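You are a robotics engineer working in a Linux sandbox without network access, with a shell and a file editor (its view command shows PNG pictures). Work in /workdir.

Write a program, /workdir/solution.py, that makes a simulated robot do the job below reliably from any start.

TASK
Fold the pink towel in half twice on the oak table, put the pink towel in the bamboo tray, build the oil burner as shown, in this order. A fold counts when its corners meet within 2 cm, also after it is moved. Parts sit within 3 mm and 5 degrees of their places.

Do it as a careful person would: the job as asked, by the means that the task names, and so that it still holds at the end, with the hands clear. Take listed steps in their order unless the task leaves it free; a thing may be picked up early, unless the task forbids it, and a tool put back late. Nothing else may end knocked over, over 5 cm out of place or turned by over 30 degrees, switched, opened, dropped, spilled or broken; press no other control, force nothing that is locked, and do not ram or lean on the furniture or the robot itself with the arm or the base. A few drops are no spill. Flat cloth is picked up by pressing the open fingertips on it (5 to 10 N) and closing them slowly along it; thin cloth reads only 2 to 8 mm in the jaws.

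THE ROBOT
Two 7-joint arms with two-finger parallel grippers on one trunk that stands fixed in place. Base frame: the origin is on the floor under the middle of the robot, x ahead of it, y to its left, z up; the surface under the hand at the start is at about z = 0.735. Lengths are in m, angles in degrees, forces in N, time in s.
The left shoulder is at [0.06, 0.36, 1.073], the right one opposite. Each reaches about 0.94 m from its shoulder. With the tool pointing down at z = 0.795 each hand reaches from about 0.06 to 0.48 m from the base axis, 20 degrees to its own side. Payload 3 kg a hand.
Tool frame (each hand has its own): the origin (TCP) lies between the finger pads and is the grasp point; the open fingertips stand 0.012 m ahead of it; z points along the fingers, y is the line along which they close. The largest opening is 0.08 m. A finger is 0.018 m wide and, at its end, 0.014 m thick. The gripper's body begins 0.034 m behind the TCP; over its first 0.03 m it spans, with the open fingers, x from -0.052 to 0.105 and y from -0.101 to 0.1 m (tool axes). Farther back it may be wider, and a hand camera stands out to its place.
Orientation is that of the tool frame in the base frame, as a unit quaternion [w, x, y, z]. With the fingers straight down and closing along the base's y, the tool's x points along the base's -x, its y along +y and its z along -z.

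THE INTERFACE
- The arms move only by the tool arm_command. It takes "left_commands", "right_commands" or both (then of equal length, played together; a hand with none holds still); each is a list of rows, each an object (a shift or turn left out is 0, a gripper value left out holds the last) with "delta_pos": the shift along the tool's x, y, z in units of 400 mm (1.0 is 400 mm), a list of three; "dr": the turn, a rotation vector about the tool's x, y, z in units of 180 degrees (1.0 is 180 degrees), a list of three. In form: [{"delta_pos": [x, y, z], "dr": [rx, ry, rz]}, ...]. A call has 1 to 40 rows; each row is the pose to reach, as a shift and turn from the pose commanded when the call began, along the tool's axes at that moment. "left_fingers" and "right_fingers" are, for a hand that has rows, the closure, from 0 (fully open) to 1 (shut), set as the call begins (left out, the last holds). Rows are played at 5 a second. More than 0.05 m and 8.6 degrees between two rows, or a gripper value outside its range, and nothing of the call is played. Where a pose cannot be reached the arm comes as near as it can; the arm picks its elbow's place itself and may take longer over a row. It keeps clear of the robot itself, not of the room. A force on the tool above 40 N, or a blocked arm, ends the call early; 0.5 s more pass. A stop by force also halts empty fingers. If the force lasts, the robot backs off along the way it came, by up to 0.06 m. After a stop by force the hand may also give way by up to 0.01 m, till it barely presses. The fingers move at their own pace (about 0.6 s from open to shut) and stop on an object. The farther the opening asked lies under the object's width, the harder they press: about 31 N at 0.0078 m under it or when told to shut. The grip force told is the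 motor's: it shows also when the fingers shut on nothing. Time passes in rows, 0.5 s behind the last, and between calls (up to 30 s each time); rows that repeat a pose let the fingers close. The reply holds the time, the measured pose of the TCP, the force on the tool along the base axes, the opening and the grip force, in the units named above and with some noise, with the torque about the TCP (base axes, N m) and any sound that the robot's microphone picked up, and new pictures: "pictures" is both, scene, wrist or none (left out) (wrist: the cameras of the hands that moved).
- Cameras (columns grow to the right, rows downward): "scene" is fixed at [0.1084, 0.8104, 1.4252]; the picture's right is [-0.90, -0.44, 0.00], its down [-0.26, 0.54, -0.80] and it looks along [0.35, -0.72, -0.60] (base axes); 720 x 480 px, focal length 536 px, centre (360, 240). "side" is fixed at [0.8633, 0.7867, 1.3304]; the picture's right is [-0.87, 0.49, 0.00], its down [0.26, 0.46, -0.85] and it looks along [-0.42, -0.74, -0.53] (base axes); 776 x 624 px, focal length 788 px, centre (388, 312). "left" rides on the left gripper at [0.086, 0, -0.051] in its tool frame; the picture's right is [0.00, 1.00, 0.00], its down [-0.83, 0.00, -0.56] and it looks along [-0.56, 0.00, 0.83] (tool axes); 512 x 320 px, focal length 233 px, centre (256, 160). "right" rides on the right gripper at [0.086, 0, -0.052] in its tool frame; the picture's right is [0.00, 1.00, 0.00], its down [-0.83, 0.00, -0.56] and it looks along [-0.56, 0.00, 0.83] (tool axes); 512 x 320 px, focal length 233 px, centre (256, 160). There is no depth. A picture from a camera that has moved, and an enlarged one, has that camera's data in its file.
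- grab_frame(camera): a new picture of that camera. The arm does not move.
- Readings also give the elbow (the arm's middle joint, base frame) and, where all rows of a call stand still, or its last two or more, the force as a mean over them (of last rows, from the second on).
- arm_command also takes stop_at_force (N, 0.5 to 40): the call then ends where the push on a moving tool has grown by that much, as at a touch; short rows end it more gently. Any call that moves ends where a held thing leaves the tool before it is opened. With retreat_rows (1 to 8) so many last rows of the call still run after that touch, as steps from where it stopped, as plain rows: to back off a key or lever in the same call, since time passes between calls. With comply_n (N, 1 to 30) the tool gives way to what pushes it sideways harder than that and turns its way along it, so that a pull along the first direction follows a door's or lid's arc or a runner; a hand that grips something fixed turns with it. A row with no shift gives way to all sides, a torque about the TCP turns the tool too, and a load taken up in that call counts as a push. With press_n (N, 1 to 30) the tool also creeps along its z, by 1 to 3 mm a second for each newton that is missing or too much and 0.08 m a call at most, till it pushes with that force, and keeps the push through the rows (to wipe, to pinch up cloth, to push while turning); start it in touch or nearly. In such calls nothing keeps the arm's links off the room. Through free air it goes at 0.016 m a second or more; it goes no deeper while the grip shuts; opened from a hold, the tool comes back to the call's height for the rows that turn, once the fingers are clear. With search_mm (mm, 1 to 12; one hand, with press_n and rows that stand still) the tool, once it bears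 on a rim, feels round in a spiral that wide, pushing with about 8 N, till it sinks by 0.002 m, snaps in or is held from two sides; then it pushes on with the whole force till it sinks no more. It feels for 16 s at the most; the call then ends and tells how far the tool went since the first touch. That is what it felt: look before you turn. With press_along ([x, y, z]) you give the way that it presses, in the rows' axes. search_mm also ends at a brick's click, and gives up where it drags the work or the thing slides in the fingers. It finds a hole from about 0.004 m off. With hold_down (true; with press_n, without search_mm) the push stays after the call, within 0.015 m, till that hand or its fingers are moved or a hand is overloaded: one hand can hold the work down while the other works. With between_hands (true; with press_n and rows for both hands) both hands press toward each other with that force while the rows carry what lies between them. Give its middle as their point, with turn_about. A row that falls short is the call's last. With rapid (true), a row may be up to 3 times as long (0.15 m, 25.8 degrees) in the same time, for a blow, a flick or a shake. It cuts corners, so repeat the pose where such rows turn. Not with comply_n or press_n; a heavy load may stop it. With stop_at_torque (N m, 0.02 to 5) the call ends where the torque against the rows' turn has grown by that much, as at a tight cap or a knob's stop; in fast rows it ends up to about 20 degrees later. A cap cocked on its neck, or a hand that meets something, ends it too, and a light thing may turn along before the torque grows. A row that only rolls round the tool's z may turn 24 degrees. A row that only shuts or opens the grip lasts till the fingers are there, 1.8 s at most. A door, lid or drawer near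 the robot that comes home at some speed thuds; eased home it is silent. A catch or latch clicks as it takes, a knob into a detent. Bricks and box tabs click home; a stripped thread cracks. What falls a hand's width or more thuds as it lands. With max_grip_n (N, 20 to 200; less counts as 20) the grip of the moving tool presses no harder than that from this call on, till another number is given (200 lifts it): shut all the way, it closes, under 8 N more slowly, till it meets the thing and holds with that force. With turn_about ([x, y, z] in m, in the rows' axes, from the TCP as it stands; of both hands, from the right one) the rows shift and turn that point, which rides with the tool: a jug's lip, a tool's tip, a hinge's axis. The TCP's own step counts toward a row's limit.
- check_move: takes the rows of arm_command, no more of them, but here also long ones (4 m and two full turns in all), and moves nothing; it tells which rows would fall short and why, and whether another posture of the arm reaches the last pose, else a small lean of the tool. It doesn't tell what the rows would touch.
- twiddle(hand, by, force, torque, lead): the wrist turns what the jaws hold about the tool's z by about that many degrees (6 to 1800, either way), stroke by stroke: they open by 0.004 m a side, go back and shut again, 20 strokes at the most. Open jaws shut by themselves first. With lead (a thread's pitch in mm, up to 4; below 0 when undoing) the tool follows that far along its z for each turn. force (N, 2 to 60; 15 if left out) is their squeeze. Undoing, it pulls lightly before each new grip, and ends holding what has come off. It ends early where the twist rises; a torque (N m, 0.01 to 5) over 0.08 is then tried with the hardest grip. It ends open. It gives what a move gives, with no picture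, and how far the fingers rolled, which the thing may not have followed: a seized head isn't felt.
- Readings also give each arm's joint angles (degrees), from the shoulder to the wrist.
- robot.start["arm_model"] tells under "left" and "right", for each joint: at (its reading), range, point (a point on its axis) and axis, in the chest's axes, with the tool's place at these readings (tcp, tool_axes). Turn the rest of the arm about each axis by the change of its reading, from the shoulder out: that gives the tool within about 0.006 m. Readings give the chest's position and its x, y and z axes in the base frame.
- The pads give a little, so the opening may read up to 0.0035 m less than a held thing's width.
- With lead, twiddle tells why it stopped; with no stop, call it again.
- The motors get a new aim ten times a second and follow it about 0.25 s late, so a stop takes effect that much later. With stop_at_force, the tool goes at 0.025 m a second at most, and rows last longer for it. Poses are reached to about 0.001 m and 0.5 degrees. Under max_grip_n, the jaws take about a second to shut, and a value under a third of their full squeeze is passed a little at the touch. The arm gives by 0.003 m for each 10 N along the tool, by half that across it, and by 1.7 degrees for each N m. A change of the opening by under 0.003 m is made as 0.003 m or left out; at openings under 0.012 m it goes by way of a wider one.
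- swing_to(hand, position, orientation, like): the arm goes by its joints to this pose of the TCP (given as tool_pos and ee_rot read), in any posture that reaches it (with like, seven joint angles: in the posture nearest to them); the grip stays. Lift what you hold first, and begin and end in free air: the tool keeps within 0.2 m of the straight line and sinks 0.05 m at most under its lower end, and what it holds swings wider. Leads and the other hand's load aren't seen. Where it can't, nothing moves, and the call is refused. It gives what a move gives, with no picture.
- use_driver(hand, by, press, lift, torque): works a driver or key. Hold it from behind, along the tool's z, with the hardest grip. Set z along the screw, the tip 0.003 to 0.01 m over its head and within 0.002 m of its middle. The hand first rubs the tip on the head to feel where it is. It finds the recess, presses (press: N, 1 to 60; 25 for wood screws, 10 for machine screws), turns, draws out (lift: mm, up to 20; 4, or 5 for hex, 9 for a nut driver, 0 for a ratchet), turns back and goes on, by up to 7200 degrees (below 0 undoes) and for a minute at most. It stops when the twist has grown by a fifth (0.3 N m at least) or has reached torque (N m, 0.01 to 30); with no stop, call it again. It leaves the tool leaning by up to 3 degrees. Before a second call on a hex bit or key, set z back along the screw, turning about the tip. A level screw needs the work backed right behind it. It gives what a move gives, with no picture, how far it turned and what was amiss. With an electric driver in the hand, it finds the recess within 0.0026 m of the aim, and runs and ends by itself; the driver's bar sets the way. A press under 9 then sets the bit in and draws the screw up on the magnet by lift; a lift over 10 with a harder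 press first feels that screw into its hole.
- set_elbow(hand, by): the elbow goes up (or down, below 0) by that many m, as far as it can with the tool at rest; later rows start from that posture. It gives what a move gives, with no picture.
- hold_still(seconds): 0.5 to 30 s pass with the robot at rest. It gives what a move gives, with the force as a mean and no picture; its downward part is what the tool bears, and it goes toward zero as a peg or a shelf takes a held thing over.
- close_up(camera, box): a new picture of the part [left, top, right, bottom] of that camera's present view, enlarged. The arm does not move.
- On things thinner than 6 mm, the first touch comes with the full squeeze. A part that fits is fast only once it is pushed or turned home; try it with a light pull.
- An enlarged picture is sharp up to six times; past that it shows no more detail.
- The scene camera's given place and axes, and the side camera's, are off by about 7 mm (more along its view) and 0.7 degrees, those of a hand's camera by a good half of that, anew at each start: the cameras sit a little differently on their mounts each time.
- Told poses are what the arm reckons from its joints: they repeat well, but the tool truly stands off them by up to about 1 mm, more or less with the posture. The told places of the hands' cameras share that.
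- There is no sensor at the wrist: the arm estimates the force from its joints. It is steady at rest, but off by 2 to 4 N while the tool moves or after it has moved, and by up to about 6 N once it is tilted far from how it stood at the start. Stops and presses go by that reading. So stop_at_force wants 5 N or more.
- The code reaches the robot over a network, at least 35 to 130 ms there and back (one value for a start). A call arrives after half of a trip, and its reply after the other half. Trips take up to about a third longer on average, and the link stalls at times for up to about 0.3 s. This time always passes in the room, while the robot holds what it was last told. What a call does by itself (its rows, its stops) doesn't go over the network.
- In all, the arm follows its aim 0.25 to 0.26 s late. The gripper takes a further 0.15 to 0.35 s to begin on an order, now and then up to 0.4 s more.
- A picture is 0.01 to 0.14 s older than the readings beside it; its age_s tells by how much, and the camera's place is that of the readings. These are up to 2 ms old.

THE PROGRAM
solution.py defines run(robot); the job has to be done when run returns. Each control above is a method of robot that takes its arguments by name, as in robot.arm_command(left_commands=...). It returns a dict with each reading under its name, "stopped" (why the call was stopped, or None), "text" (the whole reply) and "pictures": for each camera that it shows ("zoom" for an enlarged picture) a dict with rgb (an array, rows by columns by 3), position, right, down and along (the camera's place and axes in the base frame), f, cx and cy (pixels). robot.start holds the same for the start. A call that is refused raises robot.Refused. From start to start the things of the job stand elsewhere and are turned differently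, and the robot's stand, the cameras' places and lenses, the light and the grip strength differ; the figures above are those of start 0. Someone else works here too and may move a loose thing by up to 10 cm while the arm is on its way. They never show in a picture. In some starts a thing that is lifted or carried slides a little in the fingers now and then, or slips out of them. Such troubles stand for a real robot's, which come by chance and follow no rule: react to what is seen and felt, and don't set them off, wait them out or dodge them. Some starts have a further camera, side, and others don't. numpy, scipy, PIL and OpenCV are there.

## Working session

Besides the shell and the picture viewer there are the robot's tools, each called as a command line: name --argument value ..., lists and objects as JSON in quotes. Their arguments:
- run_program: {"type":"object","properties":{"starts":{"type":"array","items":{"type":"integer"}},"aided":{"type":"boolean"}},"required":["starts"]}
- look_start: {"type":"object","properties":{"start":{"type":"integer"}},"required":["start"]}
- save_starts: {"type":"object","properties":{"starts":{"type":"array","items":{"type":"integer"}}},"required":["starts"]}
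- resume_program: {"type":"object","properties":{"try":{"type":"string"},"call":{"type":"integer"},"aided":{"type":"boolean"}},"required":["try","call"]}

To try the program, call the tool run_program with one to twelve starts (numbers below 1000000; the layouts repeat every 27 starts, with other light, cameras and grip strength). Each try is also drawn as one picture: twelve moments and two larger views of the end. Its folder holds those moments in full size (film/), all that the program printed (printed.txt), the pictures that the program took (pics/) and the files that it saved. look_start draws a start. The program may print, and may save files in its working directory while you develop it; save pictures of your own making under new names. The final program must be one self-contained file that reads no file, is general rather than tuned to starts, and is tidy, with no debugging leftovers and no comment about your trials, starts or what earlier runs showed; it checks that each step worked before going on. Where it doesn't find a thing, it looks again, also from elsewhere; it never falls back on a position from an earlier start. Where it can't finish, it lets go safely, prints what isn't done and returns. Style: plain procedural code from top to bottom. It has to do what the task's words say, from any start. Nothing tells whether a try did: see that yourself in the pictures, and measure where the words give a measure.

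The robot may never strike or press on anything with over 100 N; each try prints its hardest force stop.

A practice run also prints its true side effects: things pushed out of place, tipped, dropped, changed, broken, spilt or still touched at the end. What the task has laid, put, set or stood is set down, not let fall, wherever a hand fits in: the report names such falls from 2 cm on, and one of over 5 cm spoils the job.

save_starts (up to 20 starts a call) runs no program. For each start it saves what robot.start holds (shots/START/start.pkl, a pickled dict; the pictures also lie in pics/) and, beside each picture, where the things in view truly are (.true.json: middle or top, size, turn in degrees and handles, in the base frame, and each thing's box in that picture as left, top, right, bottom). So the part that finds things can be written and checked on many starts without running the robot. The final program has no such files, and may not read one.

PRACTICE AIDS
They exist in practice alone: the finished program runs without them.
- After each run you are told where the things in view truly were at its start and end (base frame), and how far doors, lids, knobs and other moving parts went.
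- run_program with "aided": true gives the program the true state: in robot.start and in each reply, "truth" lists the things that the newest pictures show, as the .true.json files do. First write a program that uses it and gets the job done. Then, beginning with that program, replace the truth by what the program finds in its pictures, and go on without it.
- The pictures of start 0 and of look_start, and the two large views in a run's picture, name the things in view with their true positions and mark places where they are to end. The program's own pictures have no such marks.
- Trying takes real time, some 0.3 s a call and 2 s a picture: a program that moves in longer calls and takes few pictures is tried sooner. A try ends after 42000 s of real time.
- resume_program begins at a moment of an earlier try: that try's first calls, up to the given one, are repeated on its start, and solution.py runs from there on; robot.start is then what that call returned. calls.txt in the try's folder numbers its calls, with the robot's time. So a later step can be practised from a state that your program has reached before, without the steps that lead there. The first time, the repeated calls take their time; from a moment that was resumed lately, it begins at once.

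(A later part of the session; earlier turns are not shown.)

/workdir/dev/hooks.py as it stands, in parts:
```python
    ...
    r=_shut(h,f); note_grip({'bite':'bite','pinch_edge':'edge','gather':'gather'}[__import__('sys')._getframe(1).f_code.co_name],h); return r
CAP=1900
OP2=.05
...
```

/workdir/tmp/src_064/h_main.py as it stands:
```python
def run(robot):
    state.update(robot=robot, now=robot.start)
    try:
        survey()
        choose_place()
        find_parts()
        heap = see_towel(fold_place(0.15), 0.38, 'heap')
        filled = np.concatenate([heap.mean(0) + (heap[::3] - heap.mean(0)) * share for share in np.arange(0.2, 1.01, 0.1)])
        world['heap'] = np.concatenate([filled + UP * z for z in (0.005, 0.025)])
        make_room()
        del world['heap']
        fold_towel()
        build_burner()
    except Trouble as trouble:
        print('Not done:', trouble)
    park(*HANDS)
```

```bash
cd /workdir && cat src/g_towel.py src/h_main.py
```

```text
# ---------------------------------------------------------------- handling the towel

def choose_place():
    """Choose where the towel's near hem lies while it is folded: beside the bamboo tray, as near as the arms work with ease.

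    Its left end comes a little nearer still if that keeps the fingers off the rim of the parts tray."""
    middle = world['bamboo'][0][1] + 0.128 + LONG / 2
    asides = np.abs([middle + SIDE[hand] * (LONG / 2 - INSET) - shoulder(hand)[1] for hand in HANDS])
    ends = np.maximum(world['front'] + 0.025, 0.06 + np.sqrt(np.maximum(0, 0.335 ** 2 - asides ** 2)))
    left, right = np.maximum(ends, ends.max() - 0.045)
    left = next((x for x in left - np.arange(0, 0.025, 0.004)
                 if inside((x + 0.062, middle + LONG / 2 + 0.02), *world['tray'], 0.27, 0.22) < 0), left)
    world['place'] = np.array([(left + right) / 2, middle, TABLE]), bearing((LONG - 2 * INSET, right - left))


def fold_place(depth=0.0, aside=0.0, z=TABLE):
    """A point behind and to the left of the middle of that hem."""
    origin, yaw = world['place']
    return at(origin + depth * heading(yaw) + aside * heading(yaw + 90), z)


def see_towel(near, distance, name, z=TABLE + 0.003):
    """The towel's whole outline, looking from farther off or from elsewhere where need be."""
    for _ in range(4):
        edge, whole = towel_outline(look_at('right', near, distance, name, opening=0.08), z)
        if whole:
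            return edge
        near = fold_place(0.15) if edge is None else edge.mean(0)
        distance = min(distance + 0.06, 0.48)
    if edge is None:
        raise Trouble('the towel was not found')
    return edge


def across(direction, near_yaw):
    """The orientation, nearest to a yaw, in which the fingers close along a direction."""
    return down(near_yaw + (bearing(direction) - near_yaw) % 180 - 90)


def gripping(hands):
    return all(0.0015 < gap(hand) < 0.02 for hand in hands)


def marks_near(edge, p, reach=0.03):
    return edge[np.linalg.norm((edge - p)[:, :2], axis=1) < reach]


def outer_corner(edge, guess, *ways):
    """The corner that just holds the outline near a guess, between sides that run these two ways."""
    marks = [] if edge is None else marks_near(edge, guess, 0.045)
    return guess + sum(way * ((marks - guess) @ way).min() for way in ways) if len(marks) else guess


def outline_shift(hand, marks):
    """How far these marks of the towel's outline lie off in a close look; None if the outline is no longer there."""
    edge = towel_outline(snap(hand, 'hover'), marks[0, 2])[0]
    if edge is None:
        return None
    tree, shift = spatial.cKDTree(edge), np.zeros(3)
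    for _ in range(15):
        misses, nearest = tree.query(marks + shift)
        shift = (edge[nearest] - marks).mean(0)
    note_shift(hand, shift, misses)  # DEV
    return shift if np.linalg.norm(shift) < 0.03 and np.median(misses) < 0.006 else None


def press_on(hand, p, R, opening, force, marks=None):
    """Press the open fingers down at p, following the marks. False, with the hand in the air, if that can't be done."""
    if not travel({hand: (at(p, 0.81), R)}, 0.86, {hand: opening}, rest=1):
        return False
    shift = ORIGIN if marks is None else outline_shift(hand, marks)
    if shift is None:
        return False
    move({hand: (at(p + shift, 0.785), R)})
    move({hand: (p + shift + UP * 0.004, R)}, step=0.003, stop_at_force=8)
    stay([hand], 3, press_n=force)
    note_joints('', hand, 45)  # DEV
    if abs(state['now'][hand + '_joint angles'][4]) < 135:
        return True
    unwind(hand)
    return False


def shut_on_cloth(hand, force):
    """Shut the fingers, easing off the table if they jam on it. True if they hold cloth."""
    if not stay([hand], 1, {hand: 0}, press_n=force, max_grip_n=200):
        move({hand: (pose(hand)[0] + UP * 0.002, pose(hand)[1])}, openings={hand: 0}, rest=2)
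    return gripping([hand])


def pinch_edge(hand, p, out, R, marks, opening, lean, rolls):
    """Take flat cloth by its edge at p: the inner finger pins it while the outer one scoops the edge up against it."""
    if not press_on(hand, at(p - (opening / 2 - 0.01) * out, 0.751), leaned(R, out, lean), opening, 8, marks):
        return False
    stroke = (opening - 0.012) / (len(rolls) + 0.2)
    for roll in rolls:
        p, R = pose(hand)
        opening -= stroke
        shift = (UP * np.radians(roll) * opening - out * stroke) / 2
        play({hand: [(p + shift * share, leaned(R, out, -roll * share)) for share in (0.5, 1)]}, {hand: opening}, press_n=8)
    return shut_on_cloth(hand, 8)


def bite(hand, p, R, opening, marks):
    """Take a corner of cloth between fingers that stand on the table on both sides of it."""
    if not press_on(hand, at(p, 0.748), R, opening, 5, marks):
        return False
    for step in np.arange(opening - 0.015, 0.025, -0.015):
        stay([hand], 1, {hand: step}, press_n=5)
    return shut_on_cloth(hand, 5)


def gather(hand, p, R):
    """Pinch up a pleat of cloth between fingers that both stand on it, more firmly if they catch too little."""
    for opening, force in ((0.04, 5), (0.045, 7), (0.05, 9)):
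        if not press_on(hand, at(p, 0.75), R, opening, force):
            break
        for share in (0.75, 0.5):
            stay([hand], 1, {hand: opening * share}, press_n=force)
        if shut_on_cloth(hand, force) and gap(hand) > 0.0025:
            return True
        release([hand])
    return False


def release(hands, opening=0.05):
    if hands:
        stay(hands, 1, dict.fromkeys(hands, opening))
        rise(hands, 0.08)


def has_room(hand, p, R, points, opening=0.05):
    """Whether a hand can close at p without meeting anything but the towel."""
    return (on_table(p) and strain(hand, at(p, 0.79), R) < 0.01
            and all(clearance(p, R, opening * share, points) > 0.002 for share in (1, 0.5, 0)))


def plan_corner(hand, corner, flat, turn, points):
    """How a hand takes a corner: the inset of an edge pinch (0 for a bite) and the orientations for taking and holding it."""
    tip, hem, side = corner
    hold = down(turn - 90 * SIDE[hand])
    for inset in (INSET, 0.03, 0.04, 0) if flat else (0, INSET, 0.03):
        inward = hem if inset else unit(hem + side)
        take = across(np.cross(inward, UP), turn - 90 * SIDE[hand])
        p, opening = (tip + inset * hem + 0.01 * side, 0.04) if inset else (tip + INSET * inward, 0.05)
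        if has_room(hand, at(p, 0.752), take, points, opening) and has_room(hand, at(p, 0.764), hold, points, 0.01):
            return corner, inset, take, hold
    return None


def plan_hem(edge, spread):
    """A plan for each hand to take a corner of the likeliest hem that both have room for; none if there is no such hem."""
    points, pairs = obstacles(), hem_pairs(edge)
    if spread:
        pairs = sorted(((score - 3 * (edge[i, 0] + edge[j, 0]) / 2, i, j) for score, i, j in pairs
                        if apart(edge[i], edge[j]) > 0.345), reverse=True)
    for score, first, second in pairs:
        if score < pairs[0][0] - (1.0 if spread else 0.3):
            break
        (a, a_hem, a_side), (b, b_side, b_hem) = corner_at(edge, first), corner_at(edge, second)
        corners = sorted([(a, a_hem, a_side), (b, b_hem, b_side)], key=lambda corner: -corner[0][1])
        chord, plans = unit(corners[0][0] - corners[1][0]), {}
        for hand, (tip, hem, side) in zip(HANDS, corners):
            flat = spread and apart(a, b) > 0.38 and abs(hem @ chord) > 0.94 and abs(hem @ side) < 0.28
            plans[hand] = plan_corner(hand, (tip, hem, side), flat, bearing(chord) - 90, points)
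        note_hem(score, a, b, plans, 0, 0)  # DEV
        if all(plans.values()) and apart(a, b) > 0.21:
            return plans
    return {}


def take_corner(hand, edge, plan):
    """Take a corner as planned, trying again if the fingers close on nothing."""
    (tip, hem, side), inset, take, hold = plan
    marks, out = marks_near(edge, tip), -unit(side - (side @ hem) * hem)
    for depth in (0.018, 0.013, 0.028):
        if inset:
            taken = pinch_edge(hand, tip + inset * hem, out, take, marks, 0.04, 7, (0, 9, 8, 4))
        else:
            taken = bite(hand, tip + depth * unit(hem + side), take, 2 * depth + 0.018, marks)
        if taken:
            return inset or move({hand: (pose(hand)[0] + UP * 0.012, hold)})
        if pose(hand)[0][2] > 0.8:
            break
        release([hand])
    return False


def take_one(edge, indices, hands):
    """Take the first of these corners of an outline that one of these hands has room for."""
    points = obstacles()
    for index in indices:
        tip, ahead, behind = corner = corner_at(edge, index)
        inward = unit(ahead + behind)
        for hand in hands[::1 if tip[1] > fold_place()[1] else -1]:
            R = across(np.cross(inward, UP), -60 * SIDE[hand])
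            if has_room(hand, at(tip + INSET * inward, 0.752), R, points):
                note_one(hand, tip, inward)  # DEV
                make_way(OTHER[hand])
                return take_corner(hand, edge, (corner, 0, R, R))
    return False


def take_anywhere(edge, turn):
    """Take the towel's top layer, near a corner of its outline if there is room; each turn begins at another one.

    The first is the one where the layers of a folded towel end."""
    points, middle, contour = obstacles(), edge.mean(0), edge[:, :2].astype(np.float32)
    inward = heading(135 if inside(middle, *world['bamboo'], 0.284, 0.23) > 0 else 45)
    tips = sorted((edge[index] for index, _ in outline_corners(edge)), key=lambda p: p @ inward)
    spots = [p + 0.05 * unit(middle - p) for p in np.roll(tips, -turn, 0)]
    spots += [middle + share * (p - middle) for share in (0.6, 0.3, 0) for p in np.roll(edge, 70 * turn, 0)[::25]]
    for p in sorted(spots, key=lambda p: cv2.pointPolygonTest(contour, tuple(p[:2]), True) < 0.025):
        for hand in HANDS[::1 if p[1] > fold_place()[1] else -1]:
            for R in (down(-yaw * SIDE[hand]) for yaw in (45, 0, 90)):
                if has_room(hand, at(p, 0.756), R, points):
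                    note_one(hand, p, UP)  # DEV
                    park(OTHER[hand])
                    return gather(hand, p, R)
    return False


def take_next(hand):
    """Take the corner that trails farthest from the other hand, which lets go first if it is in the way."""
    other = OTHER[hand]
    edge = towel_outline(look_at(hand, fold_place(0.09, 0.1 * SIDE[hand] - 0.03), 0.3, 'tip', opening=0.08))[0]
    corners = [] if edge is None else outline_corners(edge)
    indices = sorted((index for index, _ in corners if apart(edge[index], pose(other)[0]) > 0.1),
                     key=lambda index: -SIDE[hand] * edge[index, 1])[:1]
    if indices and apart(edge[indices[0]], pose(other)[0]) < 0.25:
        put_down(other, -0.03 + 0.2 * SIDE[other])
    return take_one(edge, indices, [hand])


def both_hands(depth, half, z, aside=0.0):
    """Both hands over the folding place with the towel between them, this far behind its near edge."""
    return {hand: (fold_place(depth, aside + SIDE[hand] * half, z), down(world['place'][1] - 90 * SIDE[hand])) for hand in HANDS}


def hang_towel(widest):
    """Lift the towel, draw it straight between the hands and shake it out. Returns half their distance; 0 after a slip."""
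    half = min(apart(pose('left')[0], pose('right')[0]) / 2, widest) - 0.008
    lifted = {hand: (at(pose(hand)[0], max(0.8, pose(hand)[0][2])), pose(hand)[1]) for hand in HANDS}
    if not (move(lifted, both_hands(0.1, half, 0.95), both_hands(0.1, half, 1.07), step=0.035) and gripping(HANDS)):
        return 0
    raise_elbows(HANDS)
    taut = not move(both_hands(0.1, widest, 1.07), step=0.002, stop_at_force=5)
    note_grip('taut', 'left')  # DEV
    half = apart(pose('left')[0], pose('right')[0]) / 2 - 0.003 * taut
    move(*(both_hands(depth, half, 1.07) for depth in (0.14, 0.1, 0.06, 0.1) * 2), step=0.048, rest=5)
    return half if gripping(HANDS) else 0


def trail_towel(hand):
    """Let the towel hang from one hand and draw it sideways onto the table, so that its lowest corner trails."""
    other, depth, landing = OTHER[hand], 0.09, -0.03 - 0.1 * SIDE[hand]
    if gripping(HANDS):
        move(both_hands(0.1, 0.12, 1.1), step=0.035)
    stay([other], 1, {other: 0.08})
    park(other)
    p, R = pose(hand)
    top, hold = fold_place(depth, landing, 1.225), down(world['place'][1] - 90 * SIDE[hand])
    high = leaned(hold, shoulder(hand) - top, 25)
    move({hand: (at(p, max(p[2], 0.82)), R)}, {hand: (at((p + top) / 2, max(p[2], 1.05)), hold)}, {hand: (top, high)}, step=0.03, rest=4)
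    way = ((0.1, 1.175, high), (0.2, 1.125, hold), (0.37, 0.86, hold))
    return move(*({hand: (fold_place(depth, landing + run * SIDE[hand], z), R)} for run, z, R in way), step=0.025) and gripping([hand])


def put_down(hand, aside):
    """Lay the end of the trailing towel down on the folding place."""
    move({hand: (fold_place(0.14, aside, 0.785), pose(hand)[1])}, step=0.02)
    release([hand])


def put_back():
    """Lay down on the table what the hands still hold."""
    holding = [hand for hand in HANDS if gripping([hand])]
    if holding and pose(holding[0])[0][2] > 0.86:
        holding = holding[:1]
        trail_towel(holding[0])
    if len(holding) == 1 and pose(holding[0])[0][2] > 0.84:
        put_down(holding[0], 0.05 * SIDE[holding[0]])
    elif holding:
        move({hand: (at(pose(hand)[0], 0.775), pose(hand)[1]) for hand in holding}, step=0.02)
    release([hand for hand in HANDS if gap(hand) < 0.02])


def lay_half(half, aside, shorter=0.0, behind=0.0):
    """Lay the lower half of the hanging towel on the table, with its free edge this far behind the place's near edge.

    That edge first skims along, so that it cannot tuck under. shorter is by how much less than its width the towel hangs."""
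    way = ((-0.05, 1.03), (0, 1.016), (0.06 + behind, 1.005), (0.105 + behind, 0.972), (0.178 + behind, 0.921), (0.186 + behind, 0.875))
    return (move(*(both_hands(depth, half, 1.09, aside) for depth in (0, -0.05)), step=0.03, rest=3)
            and move(*(both_hands(depth + shorter * (depth <= 0) / 2, half, z - shorter, aside) for depth, z in way), step=0.02)
            and gripping(HANDS))


def farthest():
    """How far back the leaflet lets the hands lay the towel."""
    return np.clip(((leaflet_points() - fold_place()) @ heading(world['place'][1])).min() - 0.095, 0.186, 0.275)


def take_upper_tip(hand):
    """Two corners trail from the towel's diagonal. Take the one on this hand's side, unless it lies beneath the other.

    The hem of the upper one runs on across the cloth, past the notch between the two."""
    view = look_at(hand, fold_place(0.09, 0.04 * SIDE[hand]), 0.27, 'tips', opening=0.08)
    edge = towel_outline(view)[0]
    corners = [] if edge is None else [index for index, _ in outline_corners(edge)]
    tips = sorted(corners, key=lambda index: apart(edge[index], fold_place(-0.2)))[:2]
    if len(tips) < 2:
        return False
    left, right = sorted(tips, key=lambda index: -edge[index, 1])
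    run = np.roll(edge, -left, 0)[:(right - left) % len(edge) + 1]
    notch = run[np.argmax(np.cross(run - edge[left], edge[left] - edge[right])[:, 2])]
    image, shifts, tips = tones(view), shift_grid(0.003), dict(left=left, right=right)

    def hem_score(side):
        ways = [heading(yaw) for yaw in bearing(notch - edge[tips[side]]) + np.arange(-12, 13, 2)]
        return max(edge_score(view, image, line(notch + 0.015 * way, notch + 0.06 * way, 24), 1.5, shifts).max() for way in ways)

    note_tips(hand, hem_score('left'), hem_score('right'), edge[left], edge[right])  # DEV
    return hem_score(hand) > hem_score(OTHER[hand]) and take_one(edge, [tips[hand]], [hand])


def find_hem(hand, free):
    """Get from any hold on the towel to its diagonal, by the corners that hang lowest, and from there to a long hem.

    free is the hand that first lets go of the diagonal. Returns half the hands' distance, or 0 if that fails."""
    half = 0
    for _ in range(8):
        diagonal = (half > 0.205 and lay_half(half, -0.02, 0.045, farthest() - 0.21)
                    and move(both_hands(farthest(), half, 0.82, -0.02), step=0.025))
        hand = hand if gripping([hand]) else OTHER[hand]
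        if diagonal:
            release([free])
            hand = free = OTHER[free]
            taken = take_upper_tip(OTHER[hand])
        else:
            taken = gripping([hand]) and trail_towel(hand) and take_next(OTHER[hand])
            if not taken:
                break
        hand, half = OTHER[hand] if taken else hand, hang_towel(0.24) if gripping(HANDS) else 0
        if diagonal and 0.16 < half < 0.195:
            return half
    return 0


def free_corners():
    """The two corners of the hem that lies on the table, as the hands' cameras see them; None unless it lies flat."""
    corners = [corner_near(towel_outline(snap(hand, 'half'))[0], fold_place(0.01, SIDE[hand] * LONG / 2), 0.05)
               for hand in HANDS]
    note_half(corners)  # DEV
    if any(corner is None for corner in corners) or abs(apart(corners[0][0], corners[1][0]) - LONG) > 0.012:
        return None
    return corners[0][0], corners[1][0]


def fold_over(half, aside, left, right):
    """Bring the held hem down on the one that lies on the table, let go and stroke it home."""
    along = unit(left - right)
    back = np.cross(along, UP)

    def hem(short, z, lean=0):
        middle = at((left + right) / 2, z) + (aside - 0.0125) * along + (short - 0.001) * back
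        return {hand: (middle + SIDE[hand] * (half * along + 0.004 * back), leaned(across(back, -90 * SIDE[hand]), back, lean))
                for hand in HANDS}

    if not (move(hem(0.13, 0.862), hem(0.08, 0.815), hem(0.026, 0.772), step=0.02) and gripping(HANDS)):
        return False
    note_before(1)  # DEV
    move(hem(0.018, 0.77), hem(0.011, 0.768), step=0.008, openings=dict.fromkeys(HANDS, 0.032))
    move(hem(-0.03, 0.772), step=0.012)
    move(hem(-0.03, 0.8, 7), hem(-0.01, 0.83, 7), rest=1)
    note_after(1)  # DEV
    move(hem(0.03, 0.86))
    return True


def measures(edge, length, width):
    """Whether an outline is that of a neat rectangle of this size."""
    _, sides, fill = box_of(edge)
    note_box(sides, fill)  # DEV
    return -0.015 < sides[0] - length < 0.018 + 0.042 * length and -0.015 < sides[1] - width < 0.024 and fill > 0.86


def take_towel(turn, method):
    """Look at the towel and hang it up by a long hem.

    A loose 'heap' is taken by its corners, 'layered' cloth only if it lies spread out, a 'tangle' never.
    Returns half the hands' distance, or 0 after a mishap, and their insets if both hold the hem flat."""
    edge = see_towel(fold_place(0.115), 0.4, 'spread')
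    spread = signed_area(edge) > 0.62 * LONG * SHORT
    plans = plan_hem(edge, spread) if method == 'heap' or method == 'layered' and spread else {}
    corners = [index for index, _ in sorted(outline_corners(edge), key=lambda corner: -corner[1])]
    if plans:
        park('right')
        if all(take_corner(hand, edge, plans[hand]) for hand in HANDS):
            half = hang_towel(LONG / 2 - 0.005)
            insets = [plans[hand][1] for hand in HANDS]
            if half > 0.143 or pose('left')[0][2] < 0.86:
                return half, insets if all(insets) and 2 * half + sum(insets) > LONG - 0.016 else None
    elif not (method == 'heap' and take_one(edge, corners, HANDS)):
        take_anywhere(edge, turn)
    hand = min(HANDS, key=gap)
    return find_hem(hand, 'left' if np.prod((pose(hand)[0] - edge.mean(0))[:2]) > 0 else 'right'), None


def fold_once(method):
    """Hang the towel up by a long hem; fold it if it hangs straight, else lay it out flat and take it anew.

    Returns where the right corner of the lower half was seen."""
    mishaps = 0
    for turn in range(14):
        half, insets = take_towel(turn, 'tangle' if mishaps % 3 == 2 else method)
        aside, shorter = ((insets[1] - insets[0]) / 2, 0) if insets else (0.004, 0.012)
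        for _ in range(2 if insets else 1):
            laid = half and lay_half(half, aside, shorter)
            corners = laid and insets and free_corners()
            if corners or not laid:
                break
        if corners and fold_over(half, aside, *corners):
            return corners[1]
        if laid and not corners:
            move(both_hands(min(farthest(), 0.23), half, 0.805, aside), step=0.025)
        method, mishaps = 'layered', 0 if laid else mishaps + 1
        put_back()
    raise Trouble('the towel could not be spread out and folded')


def fold_end(edge):
    """Take the strip by its left end, draw it clear of the bamboo tray and lay that end on the other one."""
    hand = 'right'
    corner, _, _, left = box_of(edge)[0]
    along = unit(left - corner)
    back, R = np.cross(along, UP), across(along, 0)
    corner, left = outer_corner(edge, corner, back, along), outer_corner(edge, left, back, -along)

    def room(spot):
        within = inside(spot + np.linspace(-0.06, 0.021, 12)[:, None] * along, *world['tray'], 0.27, 0.22)
        return min(0.014, max(-within.max(), within.min() - 0.005))

    def end(short, z, behind=0.0):
        return {hand: (at(corner + (depth + behind) * back + short * along, z), R)}

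    spot = max((edge[np.argmin(np.linalg.norm((edge - left - depth * back)[:, :2], axis=1))]
                for depth in (0.06, 0.065, 0.055, 0.07, 0.05, 0.075, 0.08, 0.045)), key=room)
    depth = (spot - left) @ back
    note_spot(depth, room(spot))  # DEV
    if not (pinch_edge(hand, spot, along, R, marks_near(edge, spot), 0.054, 10, (0, 8, 6, 2)) and gap(hand) > 0.0055):
        return False
    p, draw = pose(hand)[0], max(0, world['bamboo'][0][1] + 0.163 - corner[1]) * along
    corner = corner + draw
    if not (move({hand: (at(p, 0.772), R)}, {hand: (at(p + draw, 0.775), R)}, step=0.01)
            and move(end(0.3, 0.86), end(0.19, 0.915), step=0.025)
            and move(end(0.12, 0.86), end(0.075, 0.81), step=0.02, rest=1) and gripping([hand])):
        return False
    guess = corner  # DEV
    corner = outer_corner(towel_outline(snap(hand, 'top'), TABLE + 0.01)[0], corner, back, along)
    note_top(corner, guess)  # DEV
    move(end(0.053, 0.784, 0.006), end(0.048, 0.782, 0.006), step=0.012)
    note_before(2)  # DEV
    stroke = ((0.038, 0.78), (0.018, 0.778), (-0.035, 0.782), (-0.045, 0.84))
    move(*(end(short, z, 0.006) for short, z in stroke), step=0.015, openings={hand: 0.04})
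    return True


def fold_again(below):
    """Fold the strip in half. False if the first fold turns out untidy: askew, tucked under, or hiding the corner below."""
    back = heading(world['place'][1])
    for _ in range(3):
        edge = see_towel(fold_place(0.07), 0.3, 'strip', TABLE + 0.006)
        overhang = (below - outer_corner(edge, below, back)) @ back
        if not measures(edge, LONG, SHORT / 2) or signed_area(edge) < 1.012 * LONG * SHORT / 2 or overhang > 0.018:
            return False
        if fold_end(edge):
            return True
        release(['right'])
    return False


def corner_spread(view, guess, ways, level):
    """How far apart the corners of the layers lie: the tips in the outline, and the top layer's corner within it."""
    edge = towel_outline(view, level + 0.008)[0]
    if edge is None or len(marks_near(edge, guess, 0.04)) == 0:
        return 1.0
    marks = marks_near(edge, guess, 0.04)
    tips = [marks[np.argmin(marks @ (a + 0.4 * b))] for a, b in (ways, ways[::-1])]
    tips += [p for p in edge[turning(edge, 2) > 55] if apart(p, tips[0]) < 0.045]
    start, image, shifts = at(tips[0], level + 0.019), tones(view), shift_grid(0.025) + 0.013 * sum(ways)
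    scores = np.min([np.max([edge_score(view, image, line(start + 0.002 * heading(yaw), start + 0.025 * heading(yaw), 16), 1.5, shifts)
                             for yaw in bearing(way) + np.arange(-20, 21, 4)], 0) for way in ways], 0).reshape(51, 51)
    wedges = shifts[((scores == ndimage.maximum_filter(scores, 7)) & (scores >= min(0.55, 0.8 * scores.max()))).ravel(), 0]
    tips.append(start + wedges[np.argmax(wedges @ sum(ways))])
    spread = max(apart(a, b) for a in tips for b in tips)
    note_spread(spread)  # DEV
    return spread


def draw_into_tray(hand, inward):
    """Draw the folded towel into the tray by its corner, so that it trails round to fit, and lower that corner."""
    p, centre = at(pose(hand)[0], 0.782), world['bamboo'][0]
    stops = [(p + 0.135 * (inward - heading(yaw)), down(yaw)) for yaw in np.linspace(bearing(inward), max(105, bearing(inward)), 5)]
    way = ((-0.015, 0.08, 110), (-0.01, 0.03, 115), (0.003, -0.018, 125), (0.028, -0.05, 135), (0.078, -0.055, 145))
    stops += [(at(centre + (x, y, 0), 0.785), down(yaw)) for x, y, yaw in way if centre[1] + y < p[1] or yaw == 145]
    move(*({hand: stop} for stop in stops), step=0.012)
    p, R = pose(hand)
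    move({hand: (at(p, min(p[2], 0.76)), R)}, step=0.008)


def put_in_tray(limit):
    """Put the folded towel in the tray by the corner where its four layers end. False if they lie over limit apart."""
    hand, corner, near = 'right', fold_place(0, -LONG / 2), fold_place(0.05, -0.07)
    find_bamboo()
    for depth in (0.031, 0.027, 0.033, 0.03, 0.028, 0.031, 0.029):
        edge = see_towel(near, 0.3, 'packet', TABLE + 0.014)
        if not measures(edge, LONG / 2, SHORT / 2):
            return False
        box = box_of(edge)[0]
        nearest = np.argmin(np.linalg.norm((box - corner)[:, :2], axis=1))
        ways = [unit(box[(nearest + way) % 4] - box[nearest]) for way in (1, -1)]
        corner, inward = outer_corner(edge, box[nearest], *ways), unit(sum(ways))
        p, R = corner + depth * inward, down(bearing(inward))
        travel({hand: (at(p, 0.82), R)}, 0.86, {hand: 0.08}, rest=1)
        in_tray = inside(edge, *world['bamboo'], 0.284, 0.23).min() > -0.004
        spread = corner_spread(snap(hand, 'corner'), corner, ways, TABLE + 0.004 * in_tray)
        if in_tray or spread > limit + 0.003:
            return spread < limit
        if bite(hand, p, R, 0.08, marks_near(edge, corner)) and gap(hand) > 0.0075:
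            draw_into_tray(hand, inward)
            corner, near = pose(hand)[0], world['bamboo'][0]
        release([hand], 0.08)
    return False


def fold_towel():
    """Fold the towel twice and put it in the tray, measuring it after each step; if it is untidy, start afresh."""
    for attempt in range(10):
        corner = fold_once('layered' if attempt else 'heap')
        if fold_again(corner) and put_in_tray(0.0205 + 0.0005 * attempt):
            return
    raise Trouble('the towel does not lie neatly folded in the tray')


# ---------------------------------------------------------------- the job

def prepare():
    """Find everything on the table and clear the place for folding."""
    survey()
    find_parts()
    choose_place()
    edge = see_towel(fold_place(0.15), 0.38, 'heap')
    heap = np.concatenate([edge.mean(0) + (edge[::3] - edge.mean(0)) * share for share in np.arange(0.2, 1.01, 0.1)])
    world['heap'] = np.concatenate([heap + UP * z for z in (0.005, 0.025)])
    make_room()
    del world['heap']


def run(robot):
    state.update(robot=robot, now=robot.start)
    to_do = ['folding the towel and putting it in the tray', 'building the oil burner']
    try:
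        prepare()
        fold_towel()
        to_do.pop(0)
        build_burner()
    except (Trouble, robot.Refused) as trouble:
        print('Not done: ' + '; '.join(to_do) + '. Reason:', trouble)
        for hand in HANDS:
            let_go(hand)
    park(*HANDS)
```

```bash
cd /workdir && sed -i 's/move(end(0.053, 0.784, 0.006), end(0.048, 0.782, 0.006), step=0.012)/move(end(0.053, 0.784, 0.004), end(0.048, 0.782, 0.004), step=0.012)/; s/end(short, z, 0.006) for short/end(short, z, 0.004) for short/' src/g_towel.py && grep -n "0.004" src/g_towel.py | head -20; sed -i 's/^CAP=1900/CAP=2200/' dev/hooks.py; dev/full.sh && python3 -c "import ast;ast.parse(open('solution.py').read())" && wc solution.py; cat src/a_head.py src/b_motion.py
```

```text
11:    left = next((x for x in left - np.arange(0, 0.025, 0.004)
75:    move({hand: (p + shift + UP * 0.004, R)}, step=0.003, stop_at_force=8)
366:        return {hand: (middle + SIDE[hand] * (half * along + 0.004 * back), leaned(across(back, -90 * SIDE[hand]), back, lean))
416:        aside, shorter = ((insets[1] - insets[0]) / 2, 0) if insets else (0.004, 0.012)
461:    move(end(0.053, 0.784, 0.004), end(0.048, 0.782, 0.004), step=0.012)
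464:    move(*(end(short, z, 0.004) for short, z in stroke), step=0.015, openings={hand: 0.04})
525:        in_tray = inside(edge, *world['bamboo'], 0.284, 0.23).min() > -0.004
526:        spread = corner_spread(snap(hand, 'corner'), corner, ways, TABLE + 0.004 * in_tray)
  1739  14066 112668 solution.py
"""Fold a towel twice, lay it in the bamboo tray, then build the oil burner."""
import cv2
import numpy as np
from scipy import ndimage, optimize, spatial
from scipy.spatial.transform import Rotation

HANDS = ('left', 'right')
SIDE = {'left': 1, 'right': -1}
OTHER = {'left': 'right', 'right': 'left'}
TABLE = 0.735
UP = np.array([0.0, 0.0, 1.0])
ORIGIN = np.zeros(3)
CAMERA = np.array([0.086, 0.0, -0.0515])
CELL = 0.002
TEAL = (-1.3, 2, 0)

# The towel's sides, and how far from its corners it is pinched.
LONG, SHORT, INSET = 0.394, 0.292, 0.02

# Radius and height of each part, the radius where it is gripped, how far under its top the grasp point lies,
# and the mix of red, green and blue in which it is brighter than its surroundings.
PARTS = {
    'tealight': dict(radius=0.019, height=0.016, held=0.019, depth=-0.002, colour=(0, 0, 1)),
    'chimney': dict(radius=0.029, height=0.068, held=0.029, depth=0.010, colour=TEAL),
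    'dish': dict(radius=0.029, height=0.021, held=0.029, depth=0.002, colour=(0, 0, 1)),
    'bottle': dict(radius=0.0125, height=0.061, held=0.010, depth=0.004),
}

ORDER = ('tealight', 'chimney', 'dish', 'bottle', 'bottle')

state = {}
world = {}


class Trouble(Exception):
    """A step that cannot be finished."""


# ---------------------------------------------------------------- geometry

def unit(v):
    v = np.asarray(v, float)
    return v / np.linalg.norm(v)


def at(p, z):
    return np.array([p[0], p[1], z], float)


def heading(degrees):
    return np.array([np.cos(np.radians(degrees)), np.sin(np.radians(degrees)), 0.0])


def bearing(v):
    return np.degrees(np.arctan2(v[1], v[0]))


def apart(a, b):
    return float(np.hypot(a[0] - b[0], a[1] - b[1]))


def down(yaw=0.0, pitch=0.0):
    """Fingers down. At yaw 0 the camera is on the robot's side; at pitch 34 it looks straight down."""
    return Rotation.from_euler('ZY', [yaw, 180 + pitch], degrees=True).as_matrix()


def leaned(R, toward, degrees):
    """The orientation R with the top of the hand leaned toward a level direction."""
    return Rotation.from_rotvec(np.cross(UP, unit(at(toward, 0))) * np.radians(degrees)).as_matrix() @ R


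def yaw_of(hand, R):
    """The hand's yaw, counted within the range of its wrist."""
    middle = -60 * SIDE[hand]
    return middle + (bearing(R[:, 1]) - 90 - middle + 180) % 360 - 180


def ring(centre, radius, count=16):
    angles = np.linspace(0, 2 * np.pi, count, endpoint=False)
    return np.asarray(centre, float) + radius * np.stack([np.cos(angles), np.sin(angles), 0 * angles], 1)


def outline(corners, count=20):
    return np.concatenate([np.linspace(a, b, count, endpoint=False)
                           for a, b in zip(corners, np.roll(corners, -1, 0))])


def rectangle(centre, yaw, length, width):
    u, v = heading(yaw) * length / 2, heading(yaw + 90) * width / 2
    return np.asarray(centre, float) + np.array([u + v, -u + v, -u - v, u - v])


def inside(points, centre, yaw, length, width):
    """How far points lie inside a rectangle; below 0 outside it."""
    offset = np.asarray(points)[..., :2] - centre[:2]
    return np.minimum(length / 2 - np.abs(offset @ heading(yaw)[:2]), width / 2 - np.abs(offset @ heading(yaw + 90)[:2]))


# ---------------------------------------------------------------- moving

def call(name, **arguments):
    reply = getattr(state['robot'], name)(**arguments)
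    if 'left_tool_pos' in reply:
        state['now'] = reply
    return reply


def pose(hand):
    w, x, y, z = state['now'][hand + '_ee_rot']
    return np.array(state['now'][hand + '_tool_pos']), Rotation.from_quat([x, y, z, w]).as_matrix()


def gap(hand):
    return state['now'][hand + '_finger_gap']


def miss(goals):
    """How far the hands are from their goals, in units of 4 mm and 2 degrees."""
    return max(max(np.linalg.norm(p - pose(hand)[0]) / 0.004, np.degrees(Rotation.from_matrix(R.T @ pose(hand)[1]).magnitude()) / 2)
               for hand, (p, R) in goals.items())


def send(paths, openings, options):
    """One arm command. True if nothing stopped it."""
    arguments = dict(options)
    for hand, path in paths.items():
        p0, R0 = pose(hand)
        arguments[hand + '_commands'] = [{'delta_pos': (R0.T @ (p - p0) / 0.4).tolist(),
                                          'dr': (Rotation.from_matrix(R0.T @ R).as_rotvec() / np.pi).tolist()} for p, R in path]
        if openings and hand in openings:
            arguments[hand + '_fingers'] = float(np.clip(1 - openings[hand] / 0.08, 0, 1))
    reply = call('arm_command', **arguments)
    log_reply(reply, options)  # DEV
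    return not reply['stopped']


def play(paths, openings=None, **options):
    """Play a list of poses for each hand. True if nothing stopped them and the last one was reached."""
    for first in range(0, len(next(iter(paths.values()))), 40):
        ends = {hand: path[:first + 40][-1] for hand, path in paths.items()}
        if not send({hand: path[first:first + 40] for hand, path in paths.items()}, openings, options):
            return False
        if 'press_n' not in options and miss(ends) > 1:
            note_miss(ends)  # DEV
            # Rows count from the commanded pose, which lies off the measured one while the hand presses on something.
            if miss(ends) > 4 or not send({hand: [end] for hand, end in ends.items()}, None, {}) or miss(ends) > 1:
                return False
    return True


def between(hand, a, b, share):
    """The pose part way from a to b; the wrist turns the way that its range allows."""
    yaws = [yaw_of(hand, R) for R in (a[1], b[1])]
    tilts = [Rotation.from_matrix(down(yaw).T @ R).as_rotvec() for yaw, R in zip(yaws, (a[1], b[1]))]
    tilt = Rotation.from_rotvec(tilts[0] + (tilts[1] - tilts[0]) * share).as_matrix()
    return a[0] + (b[0] - a[0]) * share, down(yaws[0] + (yaws[1] - yaws[0]) * share) @ tilt


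def move(*stops, step=0.045, rest=0, openings=None, **options):
    """Go along straight lines through stops, each a dict of hand: (position, orientation)."""
    last = {hand: pose(hand) for hand in stops[0]}
    paths = {hand: [] for hand in last}
    for stop in stops:
        count = 1
        for hand, (p, R) in stop.items():
            half = between(hand, last[hand], (p, R), 0.5)[1]
            turn = sum(np.degrees(Rotation.from_matrix(half.T @ end).magnitude()) for end in (last[hand][1], R))
            count = max(count, int(np.ceil(max(np.linalg.norm(p - last[hand][0]) / step, turn / 7.8))))
        for hand in stop:
            paths[hand] += [between(hand, last[hand], stop[hand], (k + 1) / count) for k in range(count)]
        last = stop
    return play({hand: path + path[-1:] * rest for hand, path in paths.items()}, openings, **options)


def stay(hands, rows=1, openings=None, **options):
    return play({hand: [pose(hand)] * rows for hand in hands}, openings, **options)


def shoulder(hand):
    return np.array([0.06, 0.36 * SIDE[hand], 1.073])


def arm_shape(hand, p, R):
    """With the elbow up: the distance from the shoulder to the wrist, and how far the wrist is bent (degrees)."""
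    flange = p - 0.207 * R[:, 2] - shoulder(hand)
    out = unit(at(flange, 0))
    wrist = flange - 0.088 * unit(out - (out @ R[:, 2]) * R[:, 2])
    span = np.linalg.norm(wrist)
    dip = np.arccos(min(1, (span ** 2 + 0.0476) / (0.7856 * span))) - np.arcsin(wrist[2] / span)
    return span, 78 - np.degrees(dip + np.arcsin(out @ R[:, 2]))


def strain(hand, p, R):
    """How far a pose lies outside the arm's easy range (m); 0 within it."""
    span, bend = arm_shape(hand, p, R)
    turn = SIDE[hand] * (yaw_of(hand, R) - bearing(p - shoulder(hand)))
    return max(0, 0.245 - span, span - 0.70, (-12 - bend) / 1000, (turn - 105) / 1000, (-195 - turn) / 1000)


def parking(hand):
    return np.array([0.52, 0.46 * SIDE[hand], 1.1]), down(-60 * SIDE[hand])


def crossing_room(hand, goal, z, points, load):
    """The least room that the hand and the part in it have on the way to a goal at the height z.

    Turning the hand far with a nearly straight wrist winds the forearm up, and counts as a lack of room."""
    ends = [(at(p, max(p[2], z)), R) for p, R in (pose(hand), goal)]
    turn = abs(yaw_of(hand, goal[1]) - yaw_of(hand, ends[0][1]))
    room = 1.0
    for share in np.linspace(0, 1, 21)[1:-1]:
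        p, R = between(hand, *ends, share)
        room = min(room, clearance(p, R, gap(hand), points), 0.015 + (arm_shape(hand, p, R)[1] - min(35, turn / 2)) / 4000)
        if load:
            shape = PARTS[load['kind']]
            high = points[(points[:, 2] > p[2] - shape['height'] - 0.012) & (points[:, 2] < p[2])]
            room = min(room, np.linalg.norm((high - p)[:, :2], axis=1).min(initial=1) - shape['radius'])
    return room


def cross_over(goals, height, openings=None, rest=0, load=None):
    """Rise to this height, or higher if something is in the way, cross over and come down to the goals."""
    if 'bamboo' in world:
        points = obstacles(load)
        height = max(np.arange(height, 1.1, 0.015), default=height,
                     key=lambda z: min(0.015, *(crossing_room(hand, goals[hand], z, points, load) for hand in goals)))
    up, over = {}, {}
    for hand, (p, R) in goals.items():
        p0, R0 = pose(hand)
        up[hand] = at(p0, max(p0[2], height)), R0
        over[hand] = at(p, max(p[2], height)), R
    stops = [stop for stop, before in ((up, {h: pose(h) for h in goals}), (over, up), (goals, over))
             if stop is over or any(np.linalg.norm(stop[h][0] - before[h][0]) > 0.001 for h in goals)]
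    return move(*stops, step=0.03 if load else 0.045, openings=openings, rest=rest)


def unwind(hand):
    """Take an arm up into free air and swing it back into its usual posture."""
    for _ in range(15):
        p, R = pose(hand)
        if p[2] > 0.93:
            break
        out = unit(at(p - shoulder(hand), 0))
        if state['now'][hand + '_joint angles'][5] < -20 and p[2] > 0.8:
            R = leaned(R, -out, 7)
        away = 0.025 * heading(90 * SIDE[hand]) * (apart(p, pose(OTHER[hand])[0]) < 0.3)
        move({hand: (p + away + 0.03 * (out if arm_shape(hand, p, R)[0] < 0.25 and p[2] > 0.77 else UP), R)})
    home = np.array([0.68, 0.28 * SIDE[hand], 1.11])
    cross_over({hand: (home, down())}, 1.05)
    note_joints('unwind', hand)  # DEV
    try:
        call('swing_to', hand=hand, position=home.tolist(), orientation=[0, 0, 1, 0], like=state['robot'].start[hand + '_joint angles'])
    except state['robot'].Refused:
        pass
    note_joints('  to', hand)  # DEV


def raise_elbows(hands):
    """Bring elbows that have drifted sideways back up."""
    for hand in hands:
        if abs(state['now'][hand + '_joint angles'][2]) > 25:
            call('set_elbow', hand=hand, by=0.2)


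def travel(goals, height=0.92, openings=None, rest=0, load=None):
    """Cross over to the goals. Empty hands that fall short are unwound and try once more."""
    raise_elbows(goals)
    if cross_over(goals, height, openings, rest, load):
        raise_elbows(goals)
        return True
    if load or state['now']['stopped']:
        return False
    for hand in goals:
        unwind(hand)
    return cross_over(goals, height, openings, rest)


def rise(hands, by):
    return move({hand: (pose(hand)[0] + UP * by, pose(hand)[1]) for hand in hands}, step=0.025)


def wound_up(hand):
    joints = state['now'][hand + '_joint angles']
    return abs(joints[2]) > 45 or abs(joints[4]) > 80


def park(*hands):
    away = [hand for hand in hands if np.linalg.norm(pose(hand)[0] - parking(hand)[0]) > 0.02]
    for hand in away:
        if wound_up(hand):
            unwind(hand)
        travel({hand: parking(hand)}, 0.95)


# ---------------------------------------------------------------- keeping clear

def leaflet_points(margin=0.0):
    """Points on the face of the leaflet, which leans back from its foot."""
    centre, yaw = world['leaflet']
    foot = centre + np.linspace(-0.21 - margin, 0.21 + margin, 30)[:, None] * heading(yaw + 90)
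    return np.concatenate([foot + rise * (UP + 0.45 * heading(yaw)) for rise in np.arange(0, 0.28 + margin, 0.015)])


def obstacles(skip=None):
    """Points on everything that a hand must not touch."""
    front, middle = world['front'], world['middle']
    heights = np.arange(0.75, 1.25, 0.03)
    points = [[(front - 0.01, y, z) for y in middle + np.arange(0.59, 0.85, 0.03) for z in heights],
              [(x, middle + 0.59, z) for x in front - np.arange(0.01, 0.3, 0.03) for z in heights],
              outline(rectangle(*world['bamboo'], 0.28, 0.226), 30)]
    for z in heights[:12]:
        points += [ring((0.06, y, z), 0.09) for y in (0.36, -0.36)]
    points += [leaflet_points(), world.get('heap', np.empty((0, 3)))]
    if 'tray' in world:
        points.append(outline(rectangle(*world['tray'], 0.268, 0.218), 30))
    if 'base' in world:
        points.append(base_outline(*world['base']))
    for part in world.get('parts', []):
        if part is not skip:
            shape = PARTS[part['kind']]
            points += [ring(part['foot'] + UP * shape['height'] * share, shape['radius']) for share in (0.4, 0.7, 1)]
    return np.concatenate(points)


def clearance(p, R, opening, points):
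    """The least distance from the hand at this pose to the points and to the table."""
    inner = opening / 2
    boxes = np.array([
        [(-0.009, inner, -0.012), (0.009, inner + 0.014, 0.012)],
        [(-0.011, inner, -0.04), (0.011, inner + 0.026, -0.012)],
        [(-0.052, 0, -0.11), (0.035, 0.101, -0.034)],
        [(0.0, 0, -0.11), (0.11, 0.025, -0.034)],
        [(-0.08, 0, -0.3), (0.08, 0.08, -0.11)]])
    local = (points - p) @ R
    local = local[np.abs(local).max(1) < 0.33]
    local[:, 1] = np.abs(local[:, 1])
    outside = np.maximum(np.maximum(boxes[:, :1] - local, local - boxes[:, 1:]), 0)
    lowest = min(p[2] + R[2] @ (x, y, -0.034) for x, y in ((-0.052, 0.1), (-0.052, -0.1), (0.11, 0.025), (0.11, -0.025)))
    return min(np.linalg.norm(outside, axis=2).min(initial=1.0), lowest - TABLE)


def base_outline(centre, yaw, count=12):
    """Points round the top edge of the burner's base."""
    u, v = heading(yaw), heading(yaw + 90)
    angles = np.linspace(-np.pi / 2, np.pi / 2, count)[:, None]
    half = np.concatenate([0.045 * u + 0.04 * (np.cos(angles) * u + np.sin(angles) * v),
                           np.linspace(0.04, -0.04, count // 2)[:, None] * u + 0.04 * v])
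    return centre + np.concatenate([half, -half])
```

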